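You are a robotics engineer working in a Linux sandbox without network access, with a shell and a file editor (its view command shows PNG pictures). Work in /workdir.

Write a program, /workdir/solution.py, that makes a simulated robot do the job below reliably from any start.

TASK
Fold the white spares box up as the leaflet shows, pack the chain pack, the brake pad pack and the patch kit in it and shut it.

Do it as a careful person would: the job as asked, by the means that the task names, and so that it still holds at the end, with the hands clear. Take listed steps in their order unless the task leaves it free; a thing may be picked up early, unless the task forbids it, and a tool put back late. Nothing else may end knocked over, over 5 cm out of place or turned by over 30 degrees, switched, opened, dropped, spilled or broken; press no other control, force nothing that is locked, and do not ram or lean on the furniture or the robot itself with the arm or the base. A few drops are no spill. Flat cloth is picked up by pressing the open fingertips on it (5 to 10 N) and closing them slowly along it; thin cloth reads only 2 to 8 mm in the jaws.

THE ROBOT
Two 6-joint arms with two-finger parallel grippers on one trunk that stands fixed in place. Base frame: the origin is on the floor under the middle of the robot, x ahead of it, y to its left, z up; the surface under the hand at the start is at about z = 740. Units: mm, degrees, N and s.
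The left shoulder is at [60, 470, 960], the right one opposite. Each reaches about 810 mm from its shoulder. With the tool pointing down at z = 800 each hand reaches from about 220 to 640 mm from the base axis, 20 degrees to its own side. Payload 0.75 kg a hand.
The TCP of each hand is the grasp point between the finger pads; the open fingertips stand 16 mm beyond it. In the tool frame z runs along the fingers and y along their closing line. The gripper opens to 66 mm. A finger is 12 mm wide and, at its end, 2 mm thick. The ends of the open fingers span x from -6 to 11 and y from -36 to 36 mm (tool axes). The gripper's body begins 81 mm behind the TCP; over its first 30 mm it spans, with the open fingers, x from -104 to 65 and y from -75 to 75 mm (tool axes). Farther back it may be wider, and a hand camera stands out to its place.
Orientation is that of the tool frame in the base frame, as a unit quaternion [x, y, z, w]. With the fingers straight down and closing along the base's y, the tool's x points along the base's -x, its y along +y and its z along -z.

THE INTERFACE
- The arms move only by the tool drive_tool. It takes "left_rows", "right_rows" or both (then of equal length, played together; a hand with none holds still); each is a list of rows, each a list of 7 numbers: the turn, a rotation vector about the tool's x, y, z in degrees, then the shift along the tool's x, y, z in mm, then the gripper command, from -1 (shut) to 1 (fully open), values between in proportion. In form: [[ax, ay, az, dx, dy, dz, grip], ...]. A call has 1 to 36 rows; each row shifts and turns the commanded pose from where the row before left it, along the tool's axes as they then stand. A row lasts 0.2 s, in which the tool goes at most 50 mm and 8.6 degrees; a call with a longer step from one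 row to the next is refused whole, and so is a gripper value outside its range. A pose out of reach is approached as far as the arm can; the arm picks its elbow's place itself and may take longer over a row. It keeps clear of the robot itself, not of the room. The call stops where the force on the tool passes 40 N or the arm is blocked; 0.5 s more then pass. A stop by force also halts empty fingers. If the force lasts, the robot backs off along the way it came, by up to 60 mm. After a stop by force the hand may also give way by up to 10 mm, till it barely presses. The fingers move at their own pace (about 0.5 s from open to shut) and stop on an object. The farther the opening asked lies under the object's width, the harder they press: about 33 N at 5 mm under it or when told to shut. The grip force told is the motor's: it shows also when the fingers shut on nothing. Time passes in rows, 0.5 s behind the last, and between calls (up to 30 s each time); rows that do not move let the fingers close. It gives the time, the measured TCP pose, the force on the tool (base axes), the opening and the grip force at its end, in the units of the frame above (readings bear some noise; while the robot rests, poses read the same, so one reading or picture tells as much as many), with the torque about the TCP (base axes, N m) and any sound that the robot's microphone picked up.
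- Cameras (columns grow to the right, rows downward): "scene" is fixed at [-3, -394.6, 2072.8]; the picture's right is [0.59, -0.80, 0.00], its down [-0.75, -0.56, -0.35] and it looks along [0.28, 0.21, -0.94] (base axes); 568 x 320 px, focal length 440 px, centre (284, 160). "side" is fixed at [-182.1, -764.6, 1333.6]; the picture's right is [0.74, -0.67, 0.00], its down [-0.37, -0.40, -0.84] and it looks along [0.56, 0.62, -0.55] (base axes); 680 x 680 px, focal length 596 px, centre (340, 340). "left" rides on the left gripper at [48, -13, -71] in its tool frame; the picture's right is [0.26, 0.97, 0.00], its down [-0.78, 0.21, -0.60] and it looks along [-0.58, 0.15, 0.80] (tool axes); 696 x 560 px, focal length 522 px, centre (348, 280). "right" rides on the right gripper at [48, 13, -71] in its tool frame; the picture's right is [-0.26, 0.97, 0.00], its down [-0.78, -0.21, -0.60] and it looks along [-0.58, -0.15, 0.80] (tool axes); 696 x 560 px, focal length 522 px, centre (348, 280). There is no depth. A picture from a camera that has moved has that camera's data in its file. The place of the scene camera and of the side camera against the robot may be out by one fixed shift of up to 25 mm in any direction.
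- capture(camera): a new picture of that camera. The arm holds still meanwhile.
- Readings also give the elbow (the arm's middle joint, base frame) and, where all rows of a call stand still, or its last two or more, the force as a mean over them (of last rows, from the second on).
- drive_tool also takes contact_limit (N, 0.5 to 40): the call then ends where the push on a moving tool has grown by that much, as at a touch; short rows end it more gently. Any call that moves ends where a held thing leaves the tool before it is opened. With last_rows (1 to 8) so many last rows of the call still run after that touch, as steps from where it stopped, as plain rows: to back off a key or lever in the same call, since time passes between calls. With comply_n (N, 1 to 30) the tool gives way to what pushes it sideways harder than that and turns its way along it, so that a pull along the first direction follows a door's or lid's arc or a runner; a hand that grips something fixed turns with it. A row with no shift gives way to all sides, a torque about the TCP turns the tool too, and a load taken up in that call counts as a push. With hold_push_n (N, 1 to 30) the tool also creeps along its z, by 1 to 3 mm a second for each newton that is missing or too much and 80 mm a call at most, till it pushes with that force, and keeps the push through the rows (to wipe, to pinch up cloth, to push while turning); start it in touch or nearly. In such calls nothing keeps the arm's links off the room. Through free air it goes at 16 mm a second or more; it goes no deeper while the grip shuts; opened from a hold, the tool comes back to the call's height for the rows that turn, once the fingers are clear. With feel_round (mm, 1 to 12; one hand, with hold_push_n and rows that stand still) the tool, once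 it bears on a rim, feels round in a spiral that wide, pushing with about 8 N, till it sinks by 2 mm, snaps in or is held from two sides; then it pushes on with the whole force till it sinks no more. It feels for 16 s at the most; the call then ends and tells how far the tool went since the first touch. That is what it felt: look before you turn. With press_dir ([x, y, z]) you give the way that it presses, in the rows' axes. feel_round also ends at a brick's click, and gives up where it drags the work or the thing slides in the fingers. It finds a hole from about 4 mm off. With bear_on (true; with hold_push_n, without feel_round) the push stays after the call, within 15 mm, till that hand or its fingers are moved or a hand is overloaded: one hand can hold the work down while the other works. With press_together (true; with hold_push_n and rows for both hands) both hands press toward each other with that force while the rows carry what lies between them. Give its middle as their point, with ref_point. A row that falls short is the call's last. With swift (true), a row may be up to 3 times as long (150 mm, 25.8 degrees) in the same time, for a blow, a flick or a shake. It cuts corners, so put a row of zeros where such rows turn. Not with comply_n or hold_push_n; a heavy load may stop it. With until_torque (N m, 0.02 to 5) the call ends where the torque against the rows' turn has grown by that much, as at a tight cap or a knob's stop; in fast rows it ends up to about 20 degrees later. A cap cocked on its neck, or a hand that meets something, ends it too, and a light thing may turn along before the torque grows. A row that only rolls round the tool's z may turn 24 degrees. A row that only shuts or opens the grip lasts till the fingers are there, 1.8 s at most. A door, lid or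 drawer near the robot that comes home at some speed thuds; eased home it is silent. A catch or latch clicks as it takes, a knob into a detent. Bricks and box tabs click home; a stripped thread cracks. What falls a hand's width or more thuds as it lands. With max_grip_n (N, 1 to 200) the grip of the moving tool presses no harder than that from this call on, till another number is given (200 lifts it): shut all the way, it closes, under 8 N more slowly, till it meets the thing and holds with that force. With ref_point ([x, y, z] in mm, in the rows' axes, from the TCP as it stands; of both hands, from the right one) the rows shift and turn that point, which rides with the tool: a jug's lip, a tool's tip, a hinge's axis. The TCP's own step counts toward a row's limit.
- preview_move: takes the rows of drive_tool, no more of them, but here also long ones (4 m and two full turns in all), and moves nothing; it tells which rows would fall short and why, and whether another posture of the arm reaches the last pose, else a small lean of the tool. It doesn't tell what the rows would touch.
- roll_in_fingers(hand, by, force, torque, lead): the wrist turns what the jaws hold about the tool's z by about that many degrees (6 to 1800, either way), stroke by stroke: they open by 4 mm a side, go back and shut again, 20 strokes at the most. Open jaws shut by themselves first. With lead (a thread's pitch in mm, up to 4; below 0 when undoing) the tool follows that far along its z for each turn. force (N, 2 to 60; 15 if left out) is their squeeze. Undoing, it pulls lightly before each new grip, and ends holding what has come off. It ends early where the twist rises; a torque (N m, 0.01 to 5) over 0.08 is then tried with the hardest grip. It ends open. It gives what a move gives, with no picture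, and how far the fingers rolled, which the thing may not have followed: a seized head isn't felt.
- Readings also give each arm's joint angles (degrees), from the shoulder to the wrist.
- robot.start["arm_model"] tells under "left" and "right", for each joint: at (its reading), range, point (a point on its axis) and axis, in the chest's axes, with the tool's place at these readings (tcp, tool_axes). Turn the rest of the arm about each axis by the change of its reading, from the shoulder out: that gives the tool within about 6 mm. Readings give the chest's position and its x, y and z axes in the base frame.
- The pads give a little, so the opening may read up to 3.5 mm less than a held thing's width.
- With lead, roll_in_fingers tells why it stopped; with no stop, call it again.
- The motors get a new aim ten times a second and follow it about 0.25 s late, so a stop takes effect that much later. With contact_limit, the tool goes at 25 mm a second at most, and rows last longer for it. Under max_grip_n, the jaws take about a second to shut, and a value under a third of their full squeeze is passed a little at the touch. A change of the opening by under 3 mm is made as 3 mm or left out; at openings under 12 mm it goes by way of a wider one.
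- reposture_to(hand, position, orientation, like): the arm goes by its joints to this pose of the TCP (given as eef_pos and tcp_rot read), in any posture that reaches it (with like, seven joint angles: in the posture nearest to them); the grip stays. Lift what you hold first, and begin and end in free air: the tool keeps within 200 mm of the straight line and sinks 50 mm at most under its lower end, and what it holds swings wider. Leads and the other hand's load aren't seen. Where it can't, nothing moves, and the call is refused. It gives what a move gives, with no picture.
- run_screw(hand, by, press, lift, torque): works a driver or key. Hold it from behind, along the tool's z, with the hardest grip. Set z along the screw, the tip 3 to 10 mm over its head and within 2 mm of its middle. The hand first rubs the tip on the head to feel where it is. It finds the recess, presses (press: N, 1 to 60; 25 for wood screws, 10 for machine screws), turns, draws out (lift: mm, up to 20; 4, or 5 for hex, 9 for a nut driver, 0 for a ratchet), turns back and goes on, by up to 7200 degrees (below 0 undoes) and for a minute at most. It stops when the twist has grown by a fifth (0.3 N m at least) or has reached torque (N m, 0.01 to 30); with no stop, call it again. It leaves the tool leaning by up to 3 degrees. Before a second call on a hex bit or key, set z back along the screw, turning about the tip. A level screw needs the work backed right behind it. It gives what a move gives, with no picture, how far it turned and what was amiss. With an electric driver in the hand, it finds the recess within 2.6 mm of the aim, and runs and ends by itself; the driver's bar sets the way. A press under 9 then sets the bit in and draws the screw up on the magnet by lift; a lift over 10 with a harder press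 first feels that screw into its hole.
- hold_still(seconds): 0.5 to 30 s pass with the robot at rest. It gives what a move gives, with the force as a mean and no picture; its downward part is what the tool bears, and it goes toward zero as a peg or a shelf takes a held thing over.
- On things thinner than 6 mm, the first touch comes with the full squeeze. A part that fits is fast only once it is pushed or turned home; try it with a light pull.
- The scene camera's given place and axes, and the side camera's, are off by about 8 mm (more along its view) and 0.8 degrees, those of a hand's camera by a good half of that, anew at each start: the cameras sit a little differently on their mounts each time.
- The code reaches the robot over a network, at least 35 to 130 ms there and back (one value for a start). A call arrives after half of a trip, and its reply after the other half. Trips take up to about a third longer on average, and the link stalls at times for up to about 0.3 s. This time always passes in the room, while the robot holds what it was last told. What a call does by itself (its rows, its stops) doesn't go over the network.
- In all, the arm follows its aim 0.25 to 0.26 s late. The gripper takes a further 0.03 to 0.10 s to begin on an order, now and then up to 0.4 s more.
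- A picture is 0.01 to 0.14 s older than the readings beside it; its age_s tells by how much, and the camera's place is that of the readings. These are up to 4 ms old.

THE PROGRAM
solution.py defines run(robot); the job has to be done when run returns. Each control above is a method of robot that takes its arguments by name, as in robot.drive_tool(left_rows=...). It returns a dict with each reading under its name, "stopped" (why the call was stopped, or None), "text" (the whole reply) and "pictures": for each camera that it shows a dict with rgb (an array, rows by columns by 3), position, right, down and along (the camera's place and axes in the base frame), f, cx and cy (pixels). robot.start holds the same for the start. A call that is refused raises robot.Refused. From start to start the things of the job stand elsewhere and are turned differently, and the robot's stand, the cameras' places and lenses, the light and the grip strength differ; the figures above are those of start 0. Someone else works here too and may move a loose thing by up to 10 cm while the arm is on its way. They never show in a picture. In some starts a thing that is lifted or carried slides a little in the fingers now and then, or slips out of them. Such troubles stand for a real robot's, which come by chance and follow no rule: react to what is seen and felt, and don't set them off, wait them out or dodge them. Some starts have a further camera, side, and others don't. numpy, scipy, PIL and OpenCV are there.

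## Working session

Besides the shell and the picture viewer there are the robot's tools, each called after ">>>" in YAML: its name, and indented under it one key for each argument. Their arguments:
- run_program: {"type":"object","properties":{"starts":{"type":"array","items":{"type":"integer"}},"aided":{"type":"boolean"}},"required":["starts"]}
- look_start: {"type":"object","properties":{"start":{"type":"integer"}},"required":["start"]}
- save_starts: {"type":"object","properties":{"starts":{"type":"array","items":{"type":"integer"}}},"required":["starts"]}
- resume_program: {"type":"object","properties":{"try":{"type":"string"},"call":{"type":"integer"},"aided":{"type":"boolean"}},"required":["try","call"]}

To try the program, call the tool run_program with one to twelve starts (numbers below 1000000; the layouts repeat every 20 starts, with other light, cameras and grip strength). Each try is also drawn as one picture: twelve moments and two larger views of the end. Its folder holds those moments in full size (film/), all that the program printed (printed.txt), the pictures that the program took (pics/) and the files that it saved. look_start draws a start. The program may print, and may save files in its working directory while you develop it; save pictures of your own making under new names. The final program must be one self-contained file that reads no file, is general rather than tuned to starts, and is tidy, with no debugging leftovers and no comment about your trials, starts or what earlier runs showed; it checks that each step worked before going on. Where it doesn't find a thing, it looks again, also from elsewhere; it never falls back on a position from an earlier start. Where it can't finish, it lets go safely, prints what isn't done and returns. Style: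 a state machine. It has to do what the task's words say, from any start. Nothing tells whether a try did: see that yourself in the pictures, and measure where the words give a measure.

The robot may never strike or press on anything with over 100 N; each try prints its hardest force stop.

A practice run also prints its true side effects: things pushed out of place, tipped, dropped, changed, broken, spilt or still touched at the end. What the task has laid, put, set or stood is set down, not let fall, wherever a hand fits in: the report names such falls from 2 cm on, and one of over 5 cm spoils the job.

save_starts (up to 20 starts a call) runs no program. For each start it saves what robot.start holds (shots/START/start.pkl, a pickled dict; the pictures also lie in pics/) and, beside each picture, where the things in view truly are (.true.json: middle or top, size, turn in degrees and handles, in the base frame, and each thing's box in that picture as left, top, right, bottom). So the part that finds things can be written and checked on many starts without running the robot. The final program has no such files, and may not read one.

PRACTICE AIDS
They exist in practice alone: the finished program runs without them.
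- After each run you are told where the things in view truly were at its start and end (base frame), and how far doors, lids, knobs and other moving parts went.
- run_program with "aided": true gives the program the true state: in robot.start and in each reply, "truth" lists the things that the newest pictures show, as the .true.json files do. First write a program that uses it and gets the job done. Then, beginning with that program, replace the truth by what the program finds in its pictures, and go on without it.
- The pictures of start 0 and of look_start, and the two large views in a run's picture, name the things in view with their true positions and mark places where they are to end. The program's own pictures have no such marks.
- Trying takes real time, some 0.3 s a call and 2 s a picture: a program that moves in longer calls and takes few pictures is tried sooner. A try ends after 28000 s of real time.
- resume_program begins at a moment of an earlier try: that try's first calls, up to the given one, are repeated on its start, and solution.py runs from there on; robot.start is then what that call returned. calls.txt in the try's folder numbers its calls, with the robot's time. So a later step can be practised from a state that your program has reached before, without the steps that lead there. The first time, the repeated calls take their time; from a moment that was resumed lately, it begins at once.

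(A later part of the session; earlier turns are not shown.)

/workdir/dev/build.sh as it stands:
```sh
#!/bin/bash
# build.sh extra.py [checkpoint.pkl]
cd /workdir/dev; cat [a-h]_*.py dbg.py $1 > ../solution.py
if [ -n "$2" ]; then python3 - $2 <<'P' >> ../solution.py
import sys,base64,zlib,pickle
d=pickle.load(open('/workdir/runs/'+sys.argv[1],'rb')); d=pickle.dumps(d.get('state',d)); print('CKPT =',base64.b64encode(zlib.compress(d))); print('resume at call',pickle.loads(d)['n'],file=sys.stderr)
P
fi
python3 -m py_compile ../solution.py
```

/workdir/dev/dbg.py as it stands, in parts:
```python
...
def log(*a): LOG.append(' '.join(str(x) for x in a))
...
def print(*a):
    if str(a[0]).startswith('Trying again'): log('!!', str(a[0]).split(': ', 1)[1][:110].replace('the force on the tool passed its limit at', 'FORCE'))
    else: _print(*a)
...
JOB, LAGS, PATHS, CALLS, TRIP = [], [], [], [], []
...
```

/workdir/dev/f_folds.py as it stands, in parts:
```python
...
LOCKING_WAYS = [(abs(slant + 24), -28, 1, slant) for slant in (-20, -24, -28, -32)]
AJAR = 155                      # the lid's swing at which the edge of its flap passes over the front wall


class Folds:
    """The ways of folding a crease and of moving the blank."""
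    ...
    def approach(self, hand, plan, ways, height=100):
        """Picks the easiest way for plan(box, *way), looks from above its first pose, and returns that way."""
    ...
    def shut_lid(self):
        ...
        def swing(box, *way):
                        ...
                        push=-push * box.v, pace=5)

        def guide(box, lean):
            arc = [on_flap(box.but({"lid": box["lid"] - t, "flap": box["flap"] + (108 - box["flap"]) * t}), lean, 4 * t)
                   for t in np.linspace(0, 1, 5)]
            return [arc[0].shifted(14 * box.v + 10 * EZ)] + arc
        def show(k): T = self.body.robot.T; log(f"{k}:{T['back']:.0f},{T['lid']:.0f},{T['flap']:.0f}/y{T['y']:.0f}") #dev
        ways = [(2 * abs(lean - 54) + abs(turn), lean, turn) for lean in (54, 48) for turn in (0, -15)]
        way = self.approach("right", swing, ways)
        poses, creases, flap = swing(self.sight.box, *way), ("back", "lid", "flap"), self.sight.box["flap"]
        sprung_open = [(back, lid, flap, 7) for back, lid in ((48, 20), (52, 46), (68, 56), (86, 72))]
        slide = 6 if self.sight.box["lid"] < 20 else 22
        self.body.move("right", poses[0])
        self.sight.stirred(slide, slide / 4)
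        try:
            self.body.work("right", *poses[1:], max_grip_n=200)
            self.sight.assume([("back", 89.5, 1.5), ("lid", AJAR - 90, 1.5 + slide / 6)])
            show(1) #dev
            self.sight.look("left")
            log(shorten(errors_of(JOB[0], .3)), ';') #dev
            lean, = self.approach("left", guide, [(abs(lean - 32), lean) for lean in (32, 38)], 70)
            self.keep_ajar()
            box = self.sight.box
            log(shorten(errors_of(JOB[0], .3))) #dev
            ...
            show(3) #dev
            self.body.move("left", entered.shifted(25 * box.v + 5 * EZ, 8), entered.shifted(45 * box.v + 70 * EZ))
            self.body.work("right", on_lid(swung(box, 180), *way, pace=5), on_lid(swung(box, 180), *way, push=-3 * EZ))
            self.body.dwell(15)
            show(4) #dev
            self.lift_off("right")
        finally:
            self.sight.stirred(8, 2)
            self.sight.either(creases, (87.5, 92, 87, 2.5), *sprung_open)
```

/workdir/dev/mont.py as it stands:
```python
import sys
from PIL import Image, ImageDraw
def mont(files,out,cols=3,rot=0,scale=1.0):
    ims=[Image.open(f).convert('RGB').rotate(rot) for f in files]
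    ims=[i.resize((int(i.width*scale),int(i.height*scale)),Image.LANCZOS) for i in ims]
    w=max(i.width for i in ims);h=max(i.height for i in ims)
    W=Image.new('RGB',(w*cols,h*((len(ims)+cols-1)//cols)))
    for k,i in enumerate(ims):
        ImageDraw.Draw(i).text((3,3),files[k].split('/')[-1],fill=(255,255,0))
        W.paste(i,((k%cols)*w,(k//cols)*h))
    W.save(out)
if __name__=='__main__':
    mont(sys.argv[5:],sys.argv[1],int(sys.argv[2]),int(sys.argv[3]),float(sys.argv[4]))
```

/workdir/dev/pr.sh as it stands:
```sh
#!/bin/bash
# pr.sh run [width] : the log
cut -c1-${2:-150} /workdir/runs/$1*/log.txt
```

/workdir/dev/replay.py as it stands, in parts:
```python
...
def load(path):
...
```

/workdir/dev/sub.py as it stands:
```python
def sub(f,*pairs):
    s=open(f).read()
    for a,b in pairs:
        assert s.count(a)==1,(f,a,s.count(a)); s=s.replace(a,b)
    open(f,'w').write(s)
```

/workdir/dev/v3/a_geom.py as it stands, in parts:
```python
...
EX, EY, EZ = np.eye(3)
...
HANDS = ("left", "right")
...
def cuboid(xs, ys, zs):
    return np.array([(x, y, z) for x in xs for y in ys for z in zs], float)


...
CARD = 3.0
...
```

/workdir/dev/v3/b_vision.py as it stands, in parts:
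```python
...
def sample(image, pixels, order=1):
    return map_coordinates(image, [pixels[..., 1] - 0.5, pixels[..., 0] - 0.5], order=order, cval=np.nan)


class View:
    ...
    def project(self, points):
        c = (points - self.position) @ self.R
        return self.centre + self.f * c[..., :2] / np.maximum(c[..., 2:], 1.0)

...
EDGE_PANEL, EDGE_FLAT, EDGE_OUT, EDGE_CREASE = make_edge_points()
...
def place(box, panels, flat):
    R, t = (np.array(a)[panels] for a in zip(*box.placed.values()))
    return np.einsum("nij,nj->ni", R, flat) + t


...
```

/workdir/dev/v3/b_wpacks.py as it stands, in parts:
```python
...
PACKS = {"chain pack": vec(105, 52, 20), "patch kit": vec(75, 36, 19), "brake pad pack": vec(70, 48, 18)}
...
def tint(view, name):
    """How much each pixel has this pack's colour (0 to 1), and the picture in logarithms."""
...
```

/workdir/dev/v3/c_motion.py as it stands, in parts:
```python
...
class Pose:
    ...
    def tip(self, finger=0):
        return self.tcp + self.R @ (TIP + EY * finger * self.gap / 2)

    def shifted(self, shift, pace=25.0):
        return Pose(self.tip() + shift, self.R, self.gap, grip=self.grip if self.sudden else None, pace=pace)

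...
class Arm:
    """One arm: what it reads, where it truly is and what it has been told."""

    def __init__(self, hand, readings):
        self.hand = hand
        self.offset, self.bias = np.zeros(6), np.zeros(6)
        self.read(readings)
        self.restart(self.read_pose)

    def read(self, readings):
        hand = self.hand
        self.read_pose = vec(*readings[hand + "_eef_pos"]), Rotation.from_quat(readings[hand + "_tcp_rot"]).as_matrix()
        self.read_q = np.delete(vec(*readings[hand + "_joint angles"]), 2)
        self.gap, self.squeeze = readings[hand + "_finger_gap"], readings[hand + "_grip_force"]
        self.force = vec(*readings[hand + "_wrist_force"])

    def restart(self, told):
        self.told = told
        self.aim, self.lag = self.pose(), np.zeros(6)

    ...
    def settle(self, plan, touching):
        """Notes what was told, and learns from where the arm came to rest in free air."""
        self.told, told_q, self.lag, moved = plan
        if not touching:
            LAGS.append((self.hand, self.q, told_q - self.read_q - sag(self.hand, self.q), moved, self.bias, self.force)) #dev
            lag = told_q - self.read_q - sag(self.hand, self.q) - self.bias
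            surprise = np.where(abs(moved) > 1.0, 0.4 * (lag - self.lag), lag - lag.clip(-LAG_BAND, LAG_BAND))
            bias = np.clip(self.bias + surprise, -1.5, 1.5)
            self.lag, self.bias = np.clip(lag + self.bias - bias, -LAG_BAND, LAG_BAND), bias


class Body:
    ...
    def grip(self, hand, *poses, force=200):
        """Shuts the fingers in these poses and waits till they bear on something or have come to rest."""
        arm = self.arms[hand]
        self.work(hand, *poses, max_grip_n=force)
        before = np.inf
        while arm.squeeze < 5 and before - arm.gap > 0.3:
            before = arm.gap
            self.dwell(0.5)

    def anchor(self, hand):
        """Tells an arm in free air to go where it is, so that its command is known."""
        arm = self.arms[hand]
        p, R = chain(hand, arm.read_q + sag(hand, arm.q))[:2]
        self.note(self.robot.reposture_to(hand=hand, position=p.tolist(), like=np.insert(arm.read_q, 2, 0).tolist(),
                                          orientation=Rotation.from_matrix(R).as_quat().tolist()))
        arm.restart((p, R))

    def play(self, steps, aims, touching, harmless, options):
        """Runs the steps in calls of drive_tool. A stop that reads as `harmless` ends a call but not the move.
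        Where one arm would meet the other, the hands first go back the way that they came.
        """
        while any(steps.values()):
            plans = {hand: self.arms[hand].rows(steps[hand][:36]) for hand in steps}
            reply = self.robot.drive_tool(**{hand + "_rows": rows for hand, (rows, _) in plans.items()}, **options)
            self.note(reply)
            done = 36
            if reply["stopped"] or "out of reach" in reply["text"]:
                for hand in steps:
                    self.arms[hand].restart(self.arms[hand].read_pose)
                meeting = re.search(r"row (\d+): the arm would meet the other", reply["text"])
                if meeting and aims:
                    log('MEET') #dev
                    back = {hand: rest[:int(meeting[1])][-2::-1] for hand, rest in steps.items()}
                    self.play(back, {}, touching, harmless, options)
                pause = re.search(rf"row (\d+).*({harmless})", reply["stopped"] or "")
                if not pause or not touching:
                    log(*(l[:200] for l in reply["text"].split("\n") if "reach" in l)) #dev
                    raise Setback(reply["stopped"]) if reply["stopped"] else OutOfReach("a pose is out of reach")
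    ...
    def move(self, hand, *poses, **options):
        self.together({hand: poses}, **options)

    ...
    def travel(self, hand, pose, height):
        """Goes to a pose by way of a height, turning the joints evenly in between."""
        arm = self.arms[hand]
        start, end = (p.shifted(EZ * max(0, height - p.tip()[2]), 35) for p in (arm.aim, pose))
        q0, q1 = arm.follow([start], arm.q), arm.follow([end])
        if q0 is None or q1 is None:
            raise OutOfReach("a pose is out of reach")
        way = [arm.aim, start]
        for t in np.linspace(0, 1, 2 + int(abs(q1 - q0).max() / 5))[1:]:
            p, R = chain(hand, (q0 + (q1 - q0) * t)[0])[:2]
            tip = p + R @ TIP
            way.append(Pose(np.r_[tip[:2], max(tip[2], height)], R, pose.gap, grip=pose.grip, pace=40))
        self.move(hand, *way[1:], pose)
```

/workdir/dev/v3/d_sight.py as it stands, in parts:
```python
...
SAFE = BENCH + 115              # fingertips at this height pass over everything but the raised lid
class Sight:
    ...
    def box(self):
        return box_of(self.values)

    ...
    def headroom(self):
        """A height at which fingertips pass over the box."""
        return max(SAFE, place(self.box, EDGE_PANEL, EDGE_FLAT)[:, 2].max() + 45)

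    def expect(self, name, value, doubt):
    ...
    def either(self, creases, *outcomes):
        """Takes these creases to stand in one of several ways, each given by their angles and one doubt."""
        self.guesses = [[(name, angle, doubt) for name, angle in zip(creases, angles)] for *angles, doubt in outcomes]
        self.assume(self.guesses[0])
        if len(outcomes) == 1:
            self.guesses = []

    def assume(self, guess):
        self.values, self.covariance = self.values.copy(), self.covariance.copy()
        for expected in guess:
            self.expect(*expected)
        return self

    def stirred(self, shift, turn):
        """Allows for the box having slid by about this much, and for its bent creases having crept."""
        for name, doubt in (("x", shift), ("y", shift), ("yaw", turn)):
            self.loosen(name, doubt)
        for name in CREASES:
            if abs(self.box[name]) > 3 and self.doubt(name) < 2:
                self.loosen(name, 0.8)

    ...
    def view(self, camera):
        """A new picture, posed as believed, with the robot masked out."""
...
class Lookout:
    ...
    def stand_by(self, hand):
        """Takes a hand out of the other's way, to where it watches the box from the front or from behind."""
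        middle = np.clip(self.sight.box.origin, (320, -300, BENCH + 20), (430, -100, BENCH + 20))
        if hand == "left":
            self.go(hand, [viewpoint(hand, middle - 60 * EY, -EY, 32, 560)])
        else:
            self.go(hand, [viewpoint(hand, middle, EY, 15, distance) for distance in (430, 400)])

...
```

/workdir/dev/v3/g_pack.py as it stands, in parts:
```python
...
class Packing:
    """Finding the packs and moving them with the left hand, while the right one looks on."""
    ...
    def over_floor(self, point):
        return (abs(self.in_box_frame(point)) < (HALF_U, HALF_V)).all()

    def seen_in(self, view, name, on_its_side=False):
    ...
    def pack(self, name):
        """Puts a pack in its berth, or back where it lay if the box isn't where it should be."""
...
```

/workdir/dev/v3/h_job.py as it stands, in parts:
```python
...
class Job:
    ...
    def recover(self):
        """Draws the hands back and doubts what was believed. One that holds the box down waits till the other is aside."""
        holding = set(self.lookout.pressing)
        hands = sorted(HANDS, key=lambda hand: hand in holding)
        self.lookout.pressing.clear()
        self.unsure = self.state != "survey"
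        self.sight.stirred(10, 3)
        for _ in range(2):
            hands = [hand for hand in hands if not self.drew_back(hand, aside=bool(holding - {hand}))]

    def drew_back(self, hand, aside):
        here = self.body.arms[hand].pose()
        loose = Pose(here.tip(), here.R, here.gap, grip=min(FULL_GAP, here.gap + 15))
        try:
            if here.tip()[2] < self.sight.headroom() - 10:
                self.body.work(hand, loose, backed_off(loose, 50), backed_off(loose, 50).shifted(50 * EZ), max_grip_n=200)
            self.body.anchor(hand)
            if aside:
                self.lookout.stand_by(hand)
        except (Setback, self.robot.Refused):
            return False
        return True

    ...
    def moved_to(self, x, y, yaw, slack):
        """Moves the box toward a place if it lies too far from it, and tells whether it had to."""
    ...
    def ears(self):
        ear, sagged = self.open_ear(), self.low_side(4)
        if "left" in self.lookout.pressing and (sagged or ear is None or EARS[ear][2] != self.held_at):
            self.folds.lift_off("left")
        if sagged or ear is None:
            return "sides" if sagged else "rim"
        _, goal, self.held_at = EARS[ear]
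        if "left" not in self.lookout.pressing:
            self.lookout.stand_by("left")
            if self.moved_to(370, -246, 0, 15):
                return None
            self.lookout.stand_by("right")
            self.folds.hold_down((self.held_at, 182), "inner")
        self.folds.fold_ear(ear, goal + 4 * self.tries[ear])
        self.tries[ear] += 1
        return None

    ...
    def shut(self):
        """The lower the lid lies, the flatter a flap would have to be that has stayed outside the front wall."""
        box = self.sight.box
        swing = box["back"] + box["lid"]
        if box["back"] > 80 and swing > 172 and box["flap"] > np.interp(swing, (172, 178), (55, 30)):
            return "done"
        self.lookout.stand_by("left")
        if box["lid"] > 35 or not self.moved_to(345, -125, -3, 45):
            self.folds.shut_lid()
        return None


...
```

```bash
cd /workdir/dev; python3 - <<'EOF'
from sub import sub
sub('c_motion.py',
('''    """One arm: what it reads, where it truly is and what it has been told."""
''','''    """One arm: what it reads, where it truly is and what it has been told. A stop leaves the last of these `adrift`."""
'''),
('''        self.offset, self.bias = np.zeros(6), np.zeros(6)
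        self.read(readings)
''','''        self.offset, self.bias, self.adrift = np.zeros(6), np.zeros(6), True
        self.read(readings)
'''),
('''        if not touching:
            LAGS''','''        if not touching and not self.adrift:
            LAGS'''),
('''        arm.restart((p, R))
''','''        arm.restart((p, R))
        arm.adrift = False
'''),
('''                for hand in steps:
                    self.arms[hand].restart(self.arms[hand].read_pose)
''','''                for hand, arm in self.arms.items():
                    arm.adrift = True
                    if hand in steps:
                        arm.restart(arm.read_pose)
'''),
('''        arm = self.arms[hand]
        start, end = (p.shifted(EZ * max(0, height - p.tip()[2]), 35) for p in (arm.aim, pose))
''','''        arm, aim = self.arms[hand], self.arms[hand].aim
        if arm.adrift:
            self.anchor(hand)
            arm.aim = aim
        start, end = (p.shifted(EZ * max(0, height - p.tip()[2]), 35) for p in (aim, pose))
'''),
('''        way = [arm.aim, start]
''','''        way = [start]
'''),
('''        self.move(hand, *way[1:], pose)''','''        self.move(hand, *way, pose)'''))
sub('d_sight.py',
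('''        """A height at which fingertips pass over the box."""
        return max(SAFE, place(self.box, EDGE_PANEL, EDGE_FLAT)[:, 2].max() + 45)
''','''        """A height at which fingertips pass over the box, whichever guess is right."""
        boxes = [copy.copy(self).assume(guess).box for guess in self.guesses or [[]]]
        return max(SAFE, *(place(box, EDGE_PANEL, EDGE_FLAT)[:, 2].max() + 45 for box in boxes))
'''))
sub('f_folds.py',
('''passes over the front wall
''','''passes over the front wall
LID_CREASES, SHUT = ("back", "lid", "flap"), (87.5, 92, 87, 2.5)
SPRUNG_OPEN = [(back, lid, 72, 7) for back, lid in ((46, 18), (50, 43), (68, 56), (86, 72))]
'''),
('''        way = self.approach("right", swing, ways)
        poses, creases, flap = swing(self.sight.box, *way), ("back", "lid", "flap"), self.sight.box["flap"]
        sprung_open = [(back, lid, flap, 7) for back, lid in ((48, 20), (52, 46), (68, 56), (86, 72))]
        slide = 6 if self.sight.box["lid"] < 20 else 22
        self.body.move("right", poses[0])
        self.sight.stirred(slide, slide / 4)
        try:
''','''        try:
            way = self.approach("right", swing, ways)
            poses, slide = swing(self.sight.box, *way), 6 if self.sight.box["lid"] < 20 else 22
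            self.body.move("right", poses[0])
            self.sight.stirred(slide, slide / 4)
'''),
('''            self.sight.either(creases, (87.5, 92, 87, 2.5), *sprung_open)''','''            self.sight.either(LID_CREASES, SHUT, *SPRUNG_OPEN)'''))
sub('h_job.py',
('''        """Draws the hands back and doubts what was believed. One that holds the box down waits till the other is aside."""
        holding = set(self.lookout.pressing)
        hands = sorted(HANDS, key=lambda hand: hand in holding)
''','''        """Takes the hands aside, last the one that holds the box down, and doubts what was believed."""
        hands = sorted(HANDS, key=lambda hand: hand in self.lookout.pressing)
'''),
('''if not self.drew_back(hand, aside=bool(holding - {hand}))]''','''if not self.drew_back(hand)]'''),
('''    def drew_back(self, hand, aside):''','''    def drew_back(self, hand):'''),
('''            if aside:
                self.lookout.stand_by(hand)
        except''','''            self.lookout.stand_by(hand)
        except'''),
('''        if box["back"] > 80 and swing > 172 and box["flap"] > np.interp(swing, (172, 178), (55, 30)):
            return "done"
        self.lookout.stand_by("left")
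        if box["lid"] > 35 or not self.moved_to(345, -125, -3, 45):
''','''        self.lookout.stand_by("left")
        if box["back"] > 80 and swing > 172 and box["flap"] > np.interp(swing, (172, 178), (55, 30)):
            self.lookout.stand_by("right")
            if not self.packing.on_show():
                return "done"
            self.sight.either(LID_CREASES, *SPRUNG_OPEN)
        elif box["lid"] > 35 or not self.moved_to(345, -125, -3, 45):
'''))
open('g_pack.py','a').write('''
    def on_show(self):
        """Whether the blue or the green pack is still to be seen in the box; the lid bears red print."""
        views = [self.sight.view(camera) for camera in ("right", "scene")]
        packs = [self.seen_in(view, name) for view in views for name in ("chain pack", "patch kit")]
        return any(pack and self.over_floor(pack.foot) for pack in packs)
''')
EOF
grep -n "def go" -A 10 d_sight.py; grep -n "adrift\|def restart" c_motion.py; tail -c 300 g_pack.py; cat rawlook.py | head -20; sed -n 1,25p bench.py
```

```text
175:    def go(self, hand, poses):
176-        """Goes to the first of these poses that is within easy reach."""
177-        pose = next((pose for pose in poses if self.arms[hand].strain([pose]) < 40), None)
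178-        if pose is None:
179-            return False
180-        aim = self.arms[hand].aim
181-        if np.linalg.norm(pose.tip() - aim.tip()) > 30 or abs(pose.R - aim.R).max() > 0.15 or aim.grip < FULL_GAP:
182-            self.body.travel(hand, pose, self.sight.headroom() if hand == "right" else SAFE)
183-        return True
184-
185-    def stand_by(self, hand):
63:    """One arm: what it reads, where it truly is and what it has been told. A stop leaves the last of these `adrift`."""
67:        self.offset, self.bias, self.adrift = np.zeros(6), np.zeros(6), True
78:    def restart(self, told):
145:        if not touching and not self.adrift:
185:        arm.adrift = False
199:                    arm.adrift = True
244:        if arm.adrift:
o be seen in the box; the lid bears red print."""
        views = [self.sight.view(camera) for camera in ("right", "scene")]
        packs = [self.seen_in(view, name) for view in views for name in ("chain pack", "patch kit")]
        return any(pack and self.over_floor(pack.foot) for pack in packs)
import sys,glob,pickle,cv2,numpy as np
from PIL import Image
ims=[]
for p in sys.argv[2:]:
    a,b=p.split('/'); d=pickle.load(open(glob.glob(f'/workdir/runs/{a}*/look_{b}.pkl')[0],'rb'))
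    for c,pic in d['pics'].items(): ims.append(cv2.resize(cv2.imdecode(pic['rgb'],1),(464,373),interpolation=cv2.INTER_AREA))
while len(ims)%3: ims.append(ims[0]*0)
Image.fromarray(np.vstack([np.hstack(ims[i:i+3]) for i in range(0,len(ims),3)])).save(sys.argv[1])
"""bench.py [-v|-q] run-glob ... : refits logged looks unseeded; lists those that fail or end wrong"""
import sys,os
os.environ['OMP_NUM_THREADS']='1'; os.environ['OPENBLAS_NUM_THREADS']='1'
from replay import *
from multiprocessing import Pool
for a in sys.argv[1:]:
    if '=' in a: import replay; exec(a,replay.__dict__)
def one(p):
    S,d=load(p); T=d['T']
    if 'x' not in T or d['state']['n']<22: return None
    def err():
        e={k:S.box[k]-x for k,x in T.items() if k not in('tilt','rim','inner')}
        if 'inner' in T and 'rim' in T: e['inner']=bend(S.box,'inner')-T['inner']-T['rim']
        return e
    lim=lambda k: 12 if k in 'xy' else 2.2 if k=='yaw' else 6 if k=='inner' else 4
    e0=err(); d0={k:S.doubt(k) for k in e0}
    if any(abs(x)>lim(k)+3*d0[k] for k,x in e0.items()): return None
    t=time.process_time(); ok=S.look(*d['pics'],**d['kw']); t=time.process_time()-t; e1=err(); f=S.fit
    bad={k:x for k,x in e1.items() if abs(x)>max(lim(k),3*S.doubt(k)) and (abs(e0[k])<3*d0[k] or abs(x)>abs(e0[k])+2)}
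    fresh=[abs(e1[k]) for k in e1 if k in CREASES and d0[k]>3 and S.doubt(k)<3]
    s=lambda e,dd: ' '.join(f'{SHORT.get(k,k)}{e[k]:+.0f}~{dd(k):.0f}' for k in (bad or [k for k in e if abs(e[k])>lim(k)]))
    return ok,bool(bad),t,f"{p.split('/')[-2].replace('_start','s')}/{p[-7:-4]}{''.join(c[0] for c in d['pics'])} {ok} {f.count} {f.share:.2f} | {s(e0,d0.get)} | {s(e1,S.doubt) if ok else ''}",fresh,len(S.doubtful())>0 and len(d['pics'])>1,f.share,e1['yaw']
if __name__=='__main__':
    cv2.setNumThreads(1)
    ps=sorted(p for g in sys.argv[1:] if g[0]!='-' and '=' not in g for p in glob.glob(f'/workdir/runs/{g}/look_*.pkl'))
```

```bash
cd /workdir/dev; cat > t7.py <<'EOF'
def begin(job):
    job.state, job.unsure = 'shut', False
    show = job.packing.on_show
    def logged():
        ok = show(); log('SHOW', ok); return ok
    job.packing.on_show = logged
EOF
./build.sh t7.py 134_start252/ck_done.pkl
```

```text
resume at call 593
```

>>> resume_program:
  try: "134_start252"
  call: 593
  aided: true

```text
start 252: the program ran to its end; ended at 1366 s after 5 calls; force stops 0; side effects: none; picture: runs/136_start252/film.png
truly, at the start (base frame, mm): white spares box middle [422.0, -221.0, 741.0], turned 177.0 degrees; chain pack middle [494.0, 67.0, 759.0], turned -102.0 degrees; white spares box inside top [422.0, -222.0, 743.0], turned 177.0 degrees; brake pad pack middle [408.0, 87.0, 758.0], turned -105.0 degrees; patch kit middle [326.0, 106.0, 758.0], turned -109.0 degrees; spares board middle [408.0, 87.0, 744.0], turned -103.0 degrees; white spares box front wall middle [428.0, -113.0, 741.0], turned to -0.0 degrees (shut 90.0, open 0.0); white spares box right front ear middle [305.0, -106.0, 741.0], turned to -0.0 degrees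 (shut 90.0, open 0.0); white spares box wall top middle [429.0, -83.0, 741.0], turned to -0.0 degrees (shut 90.0, open 0.0); white spares box right side middle [299.0, -214.0, 741.0], turned to 0.0 degrees (shut 90.0, open 0.0); white spares box inner wall middle [431.0, -53.0, 741.0], turned to -0.0 degrees (shut 90.0, open 0.0); white spares box back wall middle [416.0, -329.0, 741.0], turned to -0.0 degrees (shut 90.0, open 0.0); white spares box left front ear middle [551.0, -120.0, 741.0], turned to -0.0 degrees (shut 90.0, open 0.0); white spares box left side middle [545.0, -227.0, 741.0], turned to 0.0 degrees (shut 90.0, open 0.0); white spares box right back ear middle [293.0, -321.0, 741.0], turned to 0.0 degrees (shut 90.0, open 0.0); white spares box left back ear middle [539.0, -335.0, 741.0], turned to 0.0 degrees (shut 90.0, open 0.0)
truly, at the end (base frame, mm): white spares box middle [346.0, -124.0, 741.0], turned 178.0 degrees; chain pack middle [403.0, -131.0, 753.0], turned -95.0 degrees; white spares box inside top [346.0, -126.0, 743.0], turned 178.0 degrees; brake pad pack middle [289.0, -113.0, 752.0], turned -89.0 degrees; patch kit middle [345.0, -114.0, 752.0], turned -93.0 degrees; white spares box lid flap middle [342.0, -221.0, 940.0], turned to 75.9 degrees (shut 90.0, open 0.0); white spares box lid middle [341.0, -242.0, 858.0], turned to 39.9 degrees (shut 90.0, open 0.0); white spares box right lid wing middle [251.0, -218.0, 862.0], turned to 92.7 degrees (shut 90.0, open 0.0); white spares box left lid wing middle [433.0, -225.0, 862.0], turned to 93.1 degrees (shut 90.0, open 0.0); white spares box back wall middle [342.0, -223.0, 762.0], turned to 49.2 degrees (shut 90.0, open 0.0); white spares box right back ear middle [276.0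, -199.0, 768.0], turned to 91.5 degrees (shut 90.0, open 0.0); white spares box left back ear middle [410.0, -204.0, 768.0], turned to 91.7 degrees (shut 90.0, open 0.0); spares board middle [408.0, 87.0, 744.0], turned -103.0 degrees; white spares box wall top middle [349.0, -46.0, 795.0], turned to 85.7 degrees (shut 90.0, open 0.0); white spares box right side middle [249.0, -120.0, 768.0], turned to 89.7 degrees (shut 90.0, open 0.0); white spares box right front ear middle [282.0, -43.0, 768.0], turned to 89.6 degrees (shut 90.0, open 0.0)
truly, parts that move: white spares box front wall turns from 90 (shut) to 0 (open) degrees: -0 at the start, -2 to 90.5 on the way, 89.5 at the end; white spares box right front ear turns from 90 (shut) to 0 (open) degrees: -0 at the start, -24.7 to 149.3 on the way, 89.6 at the end; white spares box wall top turns from 90 (shut) to 0 (open) degrees: -0 at the start, -0.1 to 132.5 on the way, 85.7 at the end; white spares box right side turns from 90 (shut) to 0 (open) degrees: 0 at the start, 0 to 146.7 on the way, 89.7 at the end; white spares box inner wall turns from 90 (shut) to 0 (open) degrees: -0 at the start, -0 to 107.8 on the way, 93.5 at the end; white spares box back wall turns from 90 (shut) to 0 (open) degrees: -0 at the start, -0.8 to 90.5 on the way, 49.2 at the end; white spares box left front ear turns from 90 (shut) to 0 (open) degrees: -0 at the start, -35.7 to 150.1 on the way, 89.6 at the end; white spares box left side turns from 90 (shut) to 0 (open) degrees: 0 at the start, 0 to 150.2 on the way, 89.9 at the end
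The box is folded, packed and shut, but a tab of its front wall was not heard to click home.
```

```bash
cd /workdir; dev/pr.sh 136 420
```

```text
== done @598 t=1366 chs0.46 [ 8. 20. 19.] -0 pas0.64 [7. 5. 0.] -2 SHOW False
x=346 y=-124 yaw=-2 front=90 NFE=90 rim=86 NS=90 inner=94 back=49 FFE=90 FS=90 NBE=92 FBE=92 lid=40 NW=93 flap=76 FW=93
```

```bash
cd /workdir; ls runs/136_start252/pics/*.png; python3 dev/mont.py /tmp/m.png 3 0 0.7 $(ls runs/136_start252/pics/*.png | tail -2) $(ls runs/134_start252/pics/*_left.png | tail -1)
```

```text
runs/136_start252/pics/652_right.png
runs/136_start252/pics/656_right.png
runs/136_start252/pics/657_scene.png
```

View /tmp/m.png

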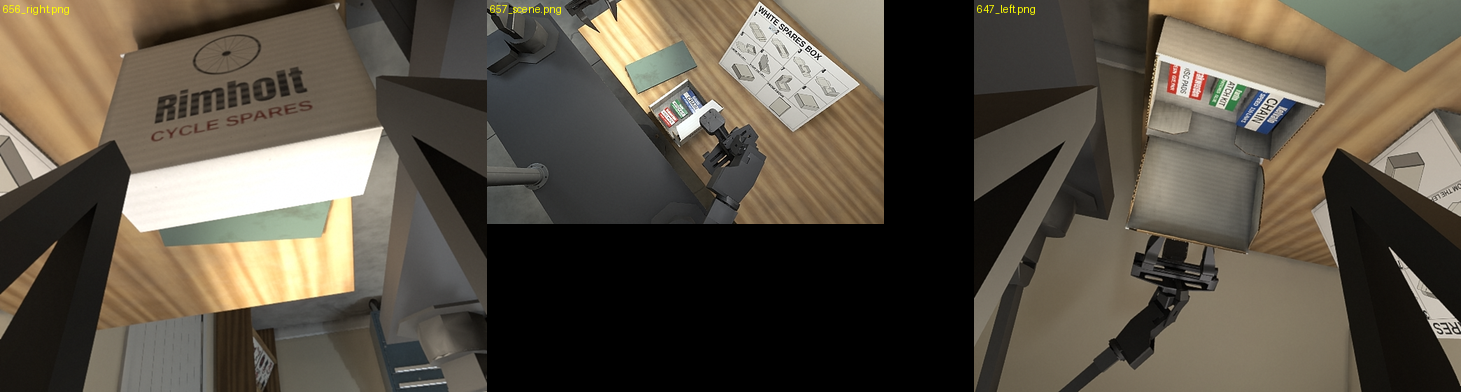

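```bash
cd /workdir/dev; python3 - <<'EOF'
from sub import sub
s=open('g_pack.py').read(); s=s[:s.index('    def on_show(self):')]
s+='''    def on_show(self):
        """Whether the left camera still sees the chain pack's blue within the box's walls."""
        view, box = self.sight.view("left"), self.sight.box
        tops = cuboid(np.linspace(-90, 90, 60), np.linspace(-75, 75, 50), (CARD + PACKS["chain pack"][2],)) @ box.R.T + box.origin
        self.blue = np.mean(sample(tint(view, "chain pack")[0], view.project(tops)) > 0.9) #dev
        return np.mean(sample(tint(view, "chain pack")[0], view.project(tops)) > 0.9) > 0.015
'''
open('g_pack.py','w').write(s)
sub('h_job.py',('''            self.lookout.stand_by("right")
            if not self.packing.on_show():''','''            if not self.packing.on_show():'''))
EOF
cat replay.py; cat > t_show.py <<'EOF'
from replay import *
import types
out={True:[],False:[]}
for d in sorted(glob.glob('/workdir/runs/1[0-3]*/ck_shut.pkl')):
    try: n=pickle.load(open(d,'rb'))['n']
    except Exception: continue
    for p in sorted(glob.glob(d.replace('ck_shut','look_*'))):
        if int(p[-7:-4])<=n: continue
        try:
            S,D=load(p)
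            if 'left' not in D['pics'] or len(D['pics'])<2: continue
            P=types.SimpleNamespace(sight=S); Packing.on_show(P)
        except Exception as e: continue
        T=D['T']; out[T['back']+T['lid']>172].append((round(P.blue,3),round(T['back']+T['lid'])))
print('shut',len(out[True]),sorted(out[True])[-5:]); print('open',sorted(out[False]))
EOF
python3 t_show.py
```

```text
"""replay.py out.png run/look_NNN.pkl ... : refits logged looks offline and draws them"""
import sys,glob,types
src=''.join(open(f).read() for f in sorted(glob.glob('/workdir/dev/[a-h]_*.py'))+['/workdir/dev/dbg.py']); exec(compile(src,'sol','exec'))
def load(path):
    d=pickle.load(open(path if path.startswith('/') else '/workdir/runs/'+path,'rb')); st=d['state']
    if 'pic' in d: d['pics']={d['camera']:d['pic']}; d['kw']={'least':12}
    pics={c:{**p,'rgb':cv2.imdecode(p['rgb'],1)} for c,p in d['pics'].items()}
    robot=types.SimpleNamespace(T={},capture=lambda camera:{'pictures':pics})
    body=types.SimpleNamespace(robot=robot,arms={})
    for h in HANDS:
        a=Arm.__new__(Arm); a.aim=Pose.__new__(Pose); body.arms[h]=a
    S=Sight.__new__(Sight); S.body=body
    job=types.SimpleNamespace(body=body,sight=S,folds=types.SimpleNamespace()); load_state(job,st)
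    return S,d
def errors(box,T): return ' '.join(f'{SHORT.get(k,k)}{box[k]-x:+.1f}' for k,x in T.items() if k!='tilt' and abs(box[k]-x)>(1.9 if k in('x','y') else .7 if k=='yaw' else 2.5))
if __name__=='__main__':
    ims=[]
    for p in sys.argv[2:]:
        if '.pkl' not in p: a,b=p.split('/'); p=glob.glob(f'/workdir/runs/{a}*/look_{b}.pkl')[0]
        S,d=load(p); before=errors(S.box,d['T']); ok=S.look(*d['pics'],**d['kw']); f=S.fit
        print(p[14:],ok,f.count,round(f.share,2),round(f.surprise),'| before',before,'| after',errors(f.box,d['T']))
        ims+=[cv2.resize(im,(464,373),interpolation=cv2.INTER_AREA) if len(ims)+len(sys.argv)>4 else cv2.resize(im,(696,560)) for im in overlay(f)]
    n=3 if len(sys.argv)>4 else 2; ims=[cv2.resize(im,(464,373) if n==3 else (696,560)) for im in ims]
    while len(ims)%n: ims.append(ims[0]*0)
    Image.fromarray(np.vstack([np.hstack(ims[i:i+n]) for i in range(0,len(ims),n)])).save(sys.argv[1])
shut 61 [(np.float64(0.0), 182), (np.float64(0.0), 182), (np.float64(0.0), 182), (np.float64(0.0), 182), (np.float64(0.0), 183)]
open [(np.float64(0.001), 155), (np.float64(0.002), 155), (np.float64(0.002), 156), (np.float64(0.006), 154), (np.float64(0.006), 156), (np.float64(0.006), 156), (np.float64(0.01), 156), (np.float64(0.012), 155), (np.float64(0.014), 155), (np.float64(0.06), 88), (np.float64(0.063), 89), (np.float64(0.064), 89), (np.float64(0.067), 88), (np.float64(0.067), 88), (np.float64(0.067), 89), (np.float64(0.067), 120), (np.float64(0.07), 88), (np.float64(0.07), 89), (np.float64(0.071), 88), (np.float64(0.071), 88), (np.float64(0.072), 89), (np.float64(0.074), 88), (np.float64(0.075), 88), (np.float64(0.076), 89), (np.float64(0.077), 89), (np.float64(0.082), 89), (np.float64(0.088), 87)]
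```

```bash
cd /workdir && ls && ls dev && cat dev/build.sh dev/final.sh && wc -l dev/[a-h]_*.py && cat dev/t7.py dev/t5.py
```

```text
__pycache__
dev
pics
runs
shots
solution.py
start0
tmp
a_geom.py
b_vision.py
b_wpacks.py
base0.py
bench.py
build.sh
c_motion.py
clear.py
clear2.py
crops.py
d_sight.py
dbg.py
e1.py
e2.py
e3.py
e4.py
e5.py
e6.py
e7.py
e_hinge.py
f_folds.py
final.sh
final_v1.py.txt
final_v2.py.txt
final_v3.py.txt
fitblank.py
fitfinger.py
fresh.py
g_pack.py
h_job.py
heal.py
kin.py
lib1.py
lint.py
mont.py
old_b_vision_c10.py.txt
old_b_vision_c8.py.txt
old_d_sight_c8.py.txt
old_f_folds_c7.py.txt
p_arm.py
p_look.py
p_look2.py
peek.py.txt
picsat.py
pr.sh
rawlook.py
replay.py
s1.py
s2.py
scan.py
sol_109.py.txt
sub.py
t1.py
t2.py
t3.py
t4.py
t5.py
t6.py
t7.py
t_err.py
t_err2.py
t_err3.py
t_kp.py
t_kp2.py
t_kp3.py
t_lag.py
t_lag2.py
t_show.py
t_start.py
thumbs.py
util.py
v1
v3
x1.py
x2.py
x3.py
y0.py
y1.py
y2.py
z.py
z_drops.py.txt
zoom.py
#!/bin/bash
# build.sh extra.py [checkpoint.pkl]
cd /workdir/dev; cat [a-h]_*.py dbg.py $1 > ../solution.py
if [ -n "$2" ]; then python3 - $2 <<'P' >> ../solution.py
import sys,base64,zlib,pickle
d=pickle.load(open('/workdir/runs/'+sys.argv[1],'rb')); d=pickle.dumps(d.get('state',d)); print('CKPT =',base64.b64encode(zlib.compress(d))); print('resume at call',pickle.loads(d)['n'],file=sys.stderr)
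P
fi
python3 -m py_compile ../solution.py
#!/bin/bash
# the final program: the parts without their development lines
cd /workdir/dev; cat [a-h]_*.py | grep -v '#dev$' > ../solution.py; python3 -m py_compile ../solution.py; python3 lint.py
   242 dev/a_geom.py
   311 dev/b_vision.py
    78 dev/b_wpacks.py
   256 dev/c_motion.py
   247 dev/d_sight.py
   102 dev/e_hinge.py
   498 dev/f_folds.py
   203 dev/g_pack.py
   248 dev/h_job.py
  2185 total
def begin(job):
    job.state, job.unsure = 'shut', False
    show = job.packing.on_show
    def logged():
        ok = show(); log('SHOW', ok); return ok
    job.packing.on_show = logged
STOP = 'done'
TRIP.append(1)
```

```bash
cd /workdir && for f in dev/[a-h]_*.py; do b=$(basename $f); diff -u dev/v3/$b $f; done
```

```text
--- dev/v3/c_motion.py	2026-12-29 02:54:50.687444360 +0000
+++ dev/c_motion.py	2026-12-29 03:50:12.865598483 +0000
@@ -60,11 +60,11 @@
 
 
 class Arm:
-    """One arm: what it reads, where it truly is and what it has been told."""
+    """One arm: what it reads, where it truly is and what it has been told. A stop leaves the last of these `adrift`."""
 
     def __init__(self, hand, readings):
         self.hand = hand
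-        self.offset, self.bias = np.zeros(6), np.zeros(6)
+        self.offset, self.bias, self.adrift = np.zeros(6), np.zeros(6), True
         self.read(readings)
         self.restart(self.read_pose)
 
@@ -142,7 +142,7 @@
     def settle(self, plan, touching):
         """Notes what was told, and learns from where the arm came to rest in free air."""
         self.told, told_q, self.lag, moved = plan
-        if not touching:
+        if not touching and not self.adrift:
             LAGS.append((self.hand, self.q, told_q - self.read_q - sag(self.hand, self.q), moved, self.bias, self.force)) #dev
             lag = told_q - self.read_q - sag(self.hand, self.q) - self.bias
             surprise = np.where(abs(moved) > 1.0, 0.4 * (lag - self.lag), lag - lag.clip(-LAG_BAND, LAG_BAND))
@@ -182,6 +182,7 @@
         self.note(self.robot.reposture_to(hand=hand, position=p.tolist(), like=np.insert(arm.read_q, 2, 0).tolist(),
                                           orientation=Rotation.from_matrix(R).as_quat().tolist()))
         arm.restart((p, R))
+        arm.adrift = False
 
     def play(self, steps, aims, touching, harmless, options):
         """Runs the steps in calls of drive_tool. A stop that reads as `harmless` ends a call but not the move.
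@@ -194,8 +195,10 @@
             self.note(reply)
             done = 36
             if reply["stopped"] or "out of reach" in reply["text"]:
-                for hand in steps:
-                    self.arms[hand].restart(self.arms[hand].read_pose)
+                for hand, arm in self.arms.items():
+                    arm.adrift = True
+                    if hand in steps:
+                        arm.restart(arm.read_pose)
                 meeting = re.search(r"row (\d+): the arm would meet the other", reply["text"])
                 if meeting and aims:
                     log('MEET') #dev
@@ -237,14 +240,17 @@
 
     def travel(self, hand, pose, height):
         """Goes to a pose by way of a height, turning the joints evenly in between."""
-        arm = self.arms[hand]
-        start, end = (p.shifted(EZ * max(0, height - p.tip()[2]), 35) for p in (arm.aim, pose))
+        arm, aim = self.arms[hand], self.arms[hand].aim
+        if arm.adrift:
+            self.anchor(hand)
+            arm.aim = aim
+        start, end = (p.shifted(EZ * max(0, height - p.tip()[2]), 35) for p in (aim, pose))
         q0, q1 = arm.follow([start], arm.q), arm.follow([end])
         if q0 is None or q1 is None:
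             raise OutOfReach("a pose is out of reach")
-        way = [arm.aim, start]
+        way = [start]
         for t in np.linspace(0, 1, 2 + int(abs(q1 - q0).max() / 5))[1:]:
             p, R = chain(hand, (q0 + (q1 - q0) * t)[0])[:2]
             tip = p + R @ TIP
             way.append(Pose(np.r_[tip[:2], max(tip[2], height)], R, pose.gap, grip=pose.grip, pace=40))
-        self.move(hand, *way[1:], pose)
+        self.move(hand, *way, pose)
--- dev/v3/d_sight.py	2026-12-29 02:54:50.687989490 +0000
+++ dev/d_sight.py	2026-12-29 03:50:12.865899833 +0000
@@ -29,8 +29,9 @@
         return [name for name in CREASES if self.doubt(name) > 3 and name != "rim"]
 
     def headroom(self):
-        """A height at which fingertips pass over the box."""
-        return max(SAFE, place(self.box, EDGE_PANEL, EDGE_FLAT)[:, 2].max() + 45)
+        """A height at which fingertips pass over the box, whichever guess is right."""
+        boxes = [copy.copy(self).assume(guess).box for guess in self.guesses or [[]]]
+        return max(SAFE, *(place(box, EDGE_PANEL, EDGE_FLAT)[:, 2].max() + 45 for box in boxes))
 
     def expect(self, name, value, doubt):
         """Forgets what was known of a value of the box in favour of this guess."""
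--- dev/v3/f_folds.py	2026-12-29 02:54:50.689841810 +0000
+++ dev/f_folds.py	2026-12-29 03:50:12.866105153 +0000
@@ -3,6 +3,9 @@
 # ---------------------------------------------------------------- folding
 
 LOCKING_WAYS = [(abs(slant + 24), -28, 1, slant) for slant in (-20, -24, -28, -32)]
+AJAR = 155                      # the lid's swing at which the edge of its flap passes over the front wall
+LID_CREASES, SHUT = ("back", "lid", "flap"), (87.5, 92, 87, 2.5)
+SPRUNG_OPEN = [(back, lid, 72, 7) for back, lid in ((46, 18), (50, 43), (68, 56), (86, 72))]
 
 
 class Folds:
@@ -422,10 +425,23 @@
         self.body.work("right", *poses[-2:-11:-1])
         self.withdraw("right", poses[-10])
 
+    def keep_ajar(self):
+        """Turns the right fingertips about the lid's crease until the left camera sees the lid stand ajar."""
+        for _ in range(2):
+            box, aim = self.sight.box, self.arms["right"].aim
+            miss = AJAR - box["back"] - box["lid"]
+            T = self.body.robot.T; log(f"m{miss:.1f}({AJAR - T['back'] - T['lid']:.1f})") #dev
+            if abs(miss) < 1.5:
+                return
+            point, axis = box.crease("lid")
+            self.body.work("right", aim.shifted((rot(axis, miss) - np.eye(3)) @ (aim.tip() - point), 4))
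+            self.sight.expect("lid", box["lid"] + miss, 1.5)
+            self.sight.look("left", least=10)
+
     def shut_lid(self):
         """The right fingertips push the lid up from behind and down onto the box, while the left ones guide its flap in.
 
-        A lid whose crease is bent already is pushed at its foot first, so that the back wall leads.
+        A lid whose crease is bent already is pushed at its foot first, so that the back wall leads; the box may slide then.
         """
         def on_lid(box, lean, turn, radius=115, **options):
             R = rot(EZ, turn) @ frame(box.v * sin(lean) - EZ * cos(lean), box.u)
@@ -433,10 +449,10 @@
 
         def swing(box, *way):
             if box["lid"] < 20:
-                arc = [on_lid(swung(box, angle), *way, pace=14) for angle in np.linspace(box["back"] + box["lid"] - 9, 156, 14)]
+                arc = [on_lid(swung(box, angle), *way, pace=14) for angle in np.linspace(box["back"] + box["lid"] - 9, AJAR, 14)]
             else:
                 arc = [on_lid(box.but({"back": np.interp(t, (0, 0.5), (box["back"] - 9, 91)),
-                                       "lid": box["lid"] + (66 - box["lid"]) * min(1, 1.3 * t)}),
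+                                       "lid": box["lid"] + (AJAR - 90 - box["lid"]) * min(1, 1.3 * t)}),
                               *way, np.interp(t, (0.5, 1), (12, 115)), pace=10) for t in np.linspace(0, 1, 13)]
             return [arc[0].shifted(-75 * box.v)] + arc
 
@@ -450,16 +466,18 @@
             return [arc[0].shifted(14 * box.v + 10 * EZ)] + arc
         def show(k): T = self.body.robot.T; log(f"{k}:{T['back']:.0f},{T['lid']:.0f},{T['flap']:.0f}/y{T['y']:.0f}") #dev
         ways = [(2 * abs(lean - 54) + abs(turn), lean, turn) for lean in (54, 48) for turn in (0, -15)]
-        way = self.approach("right", swing, ways)
-        poses, creases, flap = swing(self.sight.box, *way), ("back", "lid", "flap"), self.sight.box["flap"]
-        sprung_open = [(back, lid, flap, 7) for back, lid in ((48, 20), (52, 46), (68, 56), (86, 72))]
-        self.body.move("right", poses[0])
-        self.sight.stirred(3, 1.5)
         try:
+            way = self.approach("right", swing, ways)
+            poses, slide = swing(self.sight.box, *way), 6 if self.sight.box["lid"] < 20 else 22
+            self.body.move("right", poses[0])
+            self.sight.stirred(slide, slide / 4)
             self.body.work("right", *poses[1:], max_grip_n=200)
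-            self.sight.assume([("back", 89.5, 1.5), ("lid", 66, 2.5)])
+            self.sight.assume([("back", 89.5, 1.5), ("lid", AJAR - 90, 1.5 + slide / 6)])
             show(1) #dev
+            self.sight.look("left")
+            log(shorten(errors_of(JOB[0], .3)), ';') #dev
             lean, = self.approach("left", guide, [(abs(lean - 32), lean) for lean in (32, 38)], 70)
+            self.keep_ajar()
             box = self.sight.box
             log(shorten(errors_of(JOB[0], .3))) #dev
             poses, entered = guide(box, lean), on_flap(swung(box, 163).but({"flap": 108}), lean, 4)
@@ -467,6 +485,7 @@
             self.body.move("left", poses[0])
             self.body.work("left", *poses[1:])
             show(2) #dev
+            if TRIP and TRIP.pop(): raise Setback('TRIP') #dev
             self.body.together({"left": [entered, entered.shifted(3 * box.v - 4 * EZ)], "right": lowered}, touching=True)
             show(3) #dev
             self.body.move("left", entered.shifted(25 * box.v + 5 * EZ, 8), entered.shifted(45 * box.v + 70 * EZ))
@@ -476,4 +495,4 @@
             self.lift_off("right")
         finally:
             self.sight.stirred(8, 2)
-            self.sight.either(creases, (87.5, 92, 87, 2.5), *sprung_open)
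+            self.sight.either(LID_CREASES, SHUT, *SPRUNG_OPEN)
--- dev/v3/g_pack.py	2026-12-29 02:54:50.690209920 +0000
+++ dev/g_pack.py	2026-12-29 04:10:17.922653576 +0000
@@ -194,3 +194,10 @@
         box = self.sight.box
         above = [Pose(box.at(0, v, 165), frame(-box.v * sin(28) - EZ * cos(28), -box.u), FULL_GAP) for v in (0, 30, 60)]
         return lies_well("right") or (self.lookout.go("left", above) and lies_well("left"))
+
+    def on_show(self):
+        """Whether the left camera still sees the chain pack's blue within the box's walls."""
+        view, box = self.sight.view("left"), self.sight.box
+        tops = cuboid(np.linspace(-90, 90, 60), np.linspace(-75, 75, 50), (CARD + PACKS["chain pack"][2],)) @ box.R.T + box.origin
+        self.blue = np.mean(sample(tint(view, "chain pack")[0], view.project(tops)) > 0.9) #dev
+        return np.mean(sample(tint(view, "chain pack")[0], view.project(tops)) > 0.9) > 0.015
--- dev/v3/h_job.py	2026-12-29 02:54:50.690356740 +0000
+++ dev/h_job.py	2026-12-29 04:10:17.922979576 +0000
@@ -50,24 +50,22 @@
             print("The box is folded, packed and shut.")
 
     def recover(self):
-        """Draws the hands back and doubts what was believed. One that holds the box down waits till the other is aside."""
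-        holding = set(self.lookout.pressing)
-        hands = sorted(HANDS, key=lambda hand: hand in holding)
+        """Takes the hands aside, last the one that holds the box down, and doubts what was believed."""
+        hands = sorted(HANDS, key=lambda hand: hand in self.lookout.pressing)
         self.lookout.pressing.clear()
         self.unsure = self.state != "survey"
         self.sight.stirred(10, 3)
         for _ in range(2):
-            hands = [hand for hand in hands if not self.drew_back(hand, aside=bool(holding - {hand}))]
+            hands = [hand for hand in hands if not self.drew_back(hand)]
 
-    def drew_back(self, hand, aside):
+    def drew_back(self, hand):
         here = self.body.arms[hand].pose()
         loose = Pose(here.tip(), here.R, here.gap, grip=min(FULL_GAP, here.gap + 15))
         try:
             if here.tip()[2] < self.sight.headroom() - 10:
                 self.body.work(hand, loose, backed_off(loose, 50), backed_off(loose, 50).shifted(50 * EZ), max_grip_n=200)
             self.body.anchor(hand)
-            if aside:
-                self.lookout.stand_by(hand)
+            self.lookout.stand_by(hand)
         except (Setback, self.robot.Refused):
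             return False
         return True
@@ -236,10 +234,12 @@
         """The lower the lid lies, the flatter a flap would have to be that has stayed outside the front wall."""
         box = self.sight.box
         swing = box["back"] + box["lid"]
-        if box["back"] > 80 and swing > 172 and box["flap"] > np.interp(swing, (172, 178), (55, 30)):
-            return "done"
         self.lookout.stand_by("left")
-        if box["lid"] > 35 or not self.moved_to(345, -125, -3, 45):
+        if box["back"] > 80 and swing > 172 and box["flap"] > np.interp(swing, (172, 178), (55, 30)):
+            if not self.packing.on_show():
+                return "done"
+            self.sight.either(LID_CREASES, *SPRUNG_OPEN)
+        elif box["lid"] > 35 or not self.moved_to(345, -125, -3, 45):
             self.folds.shut_lid()
         return None
 
```

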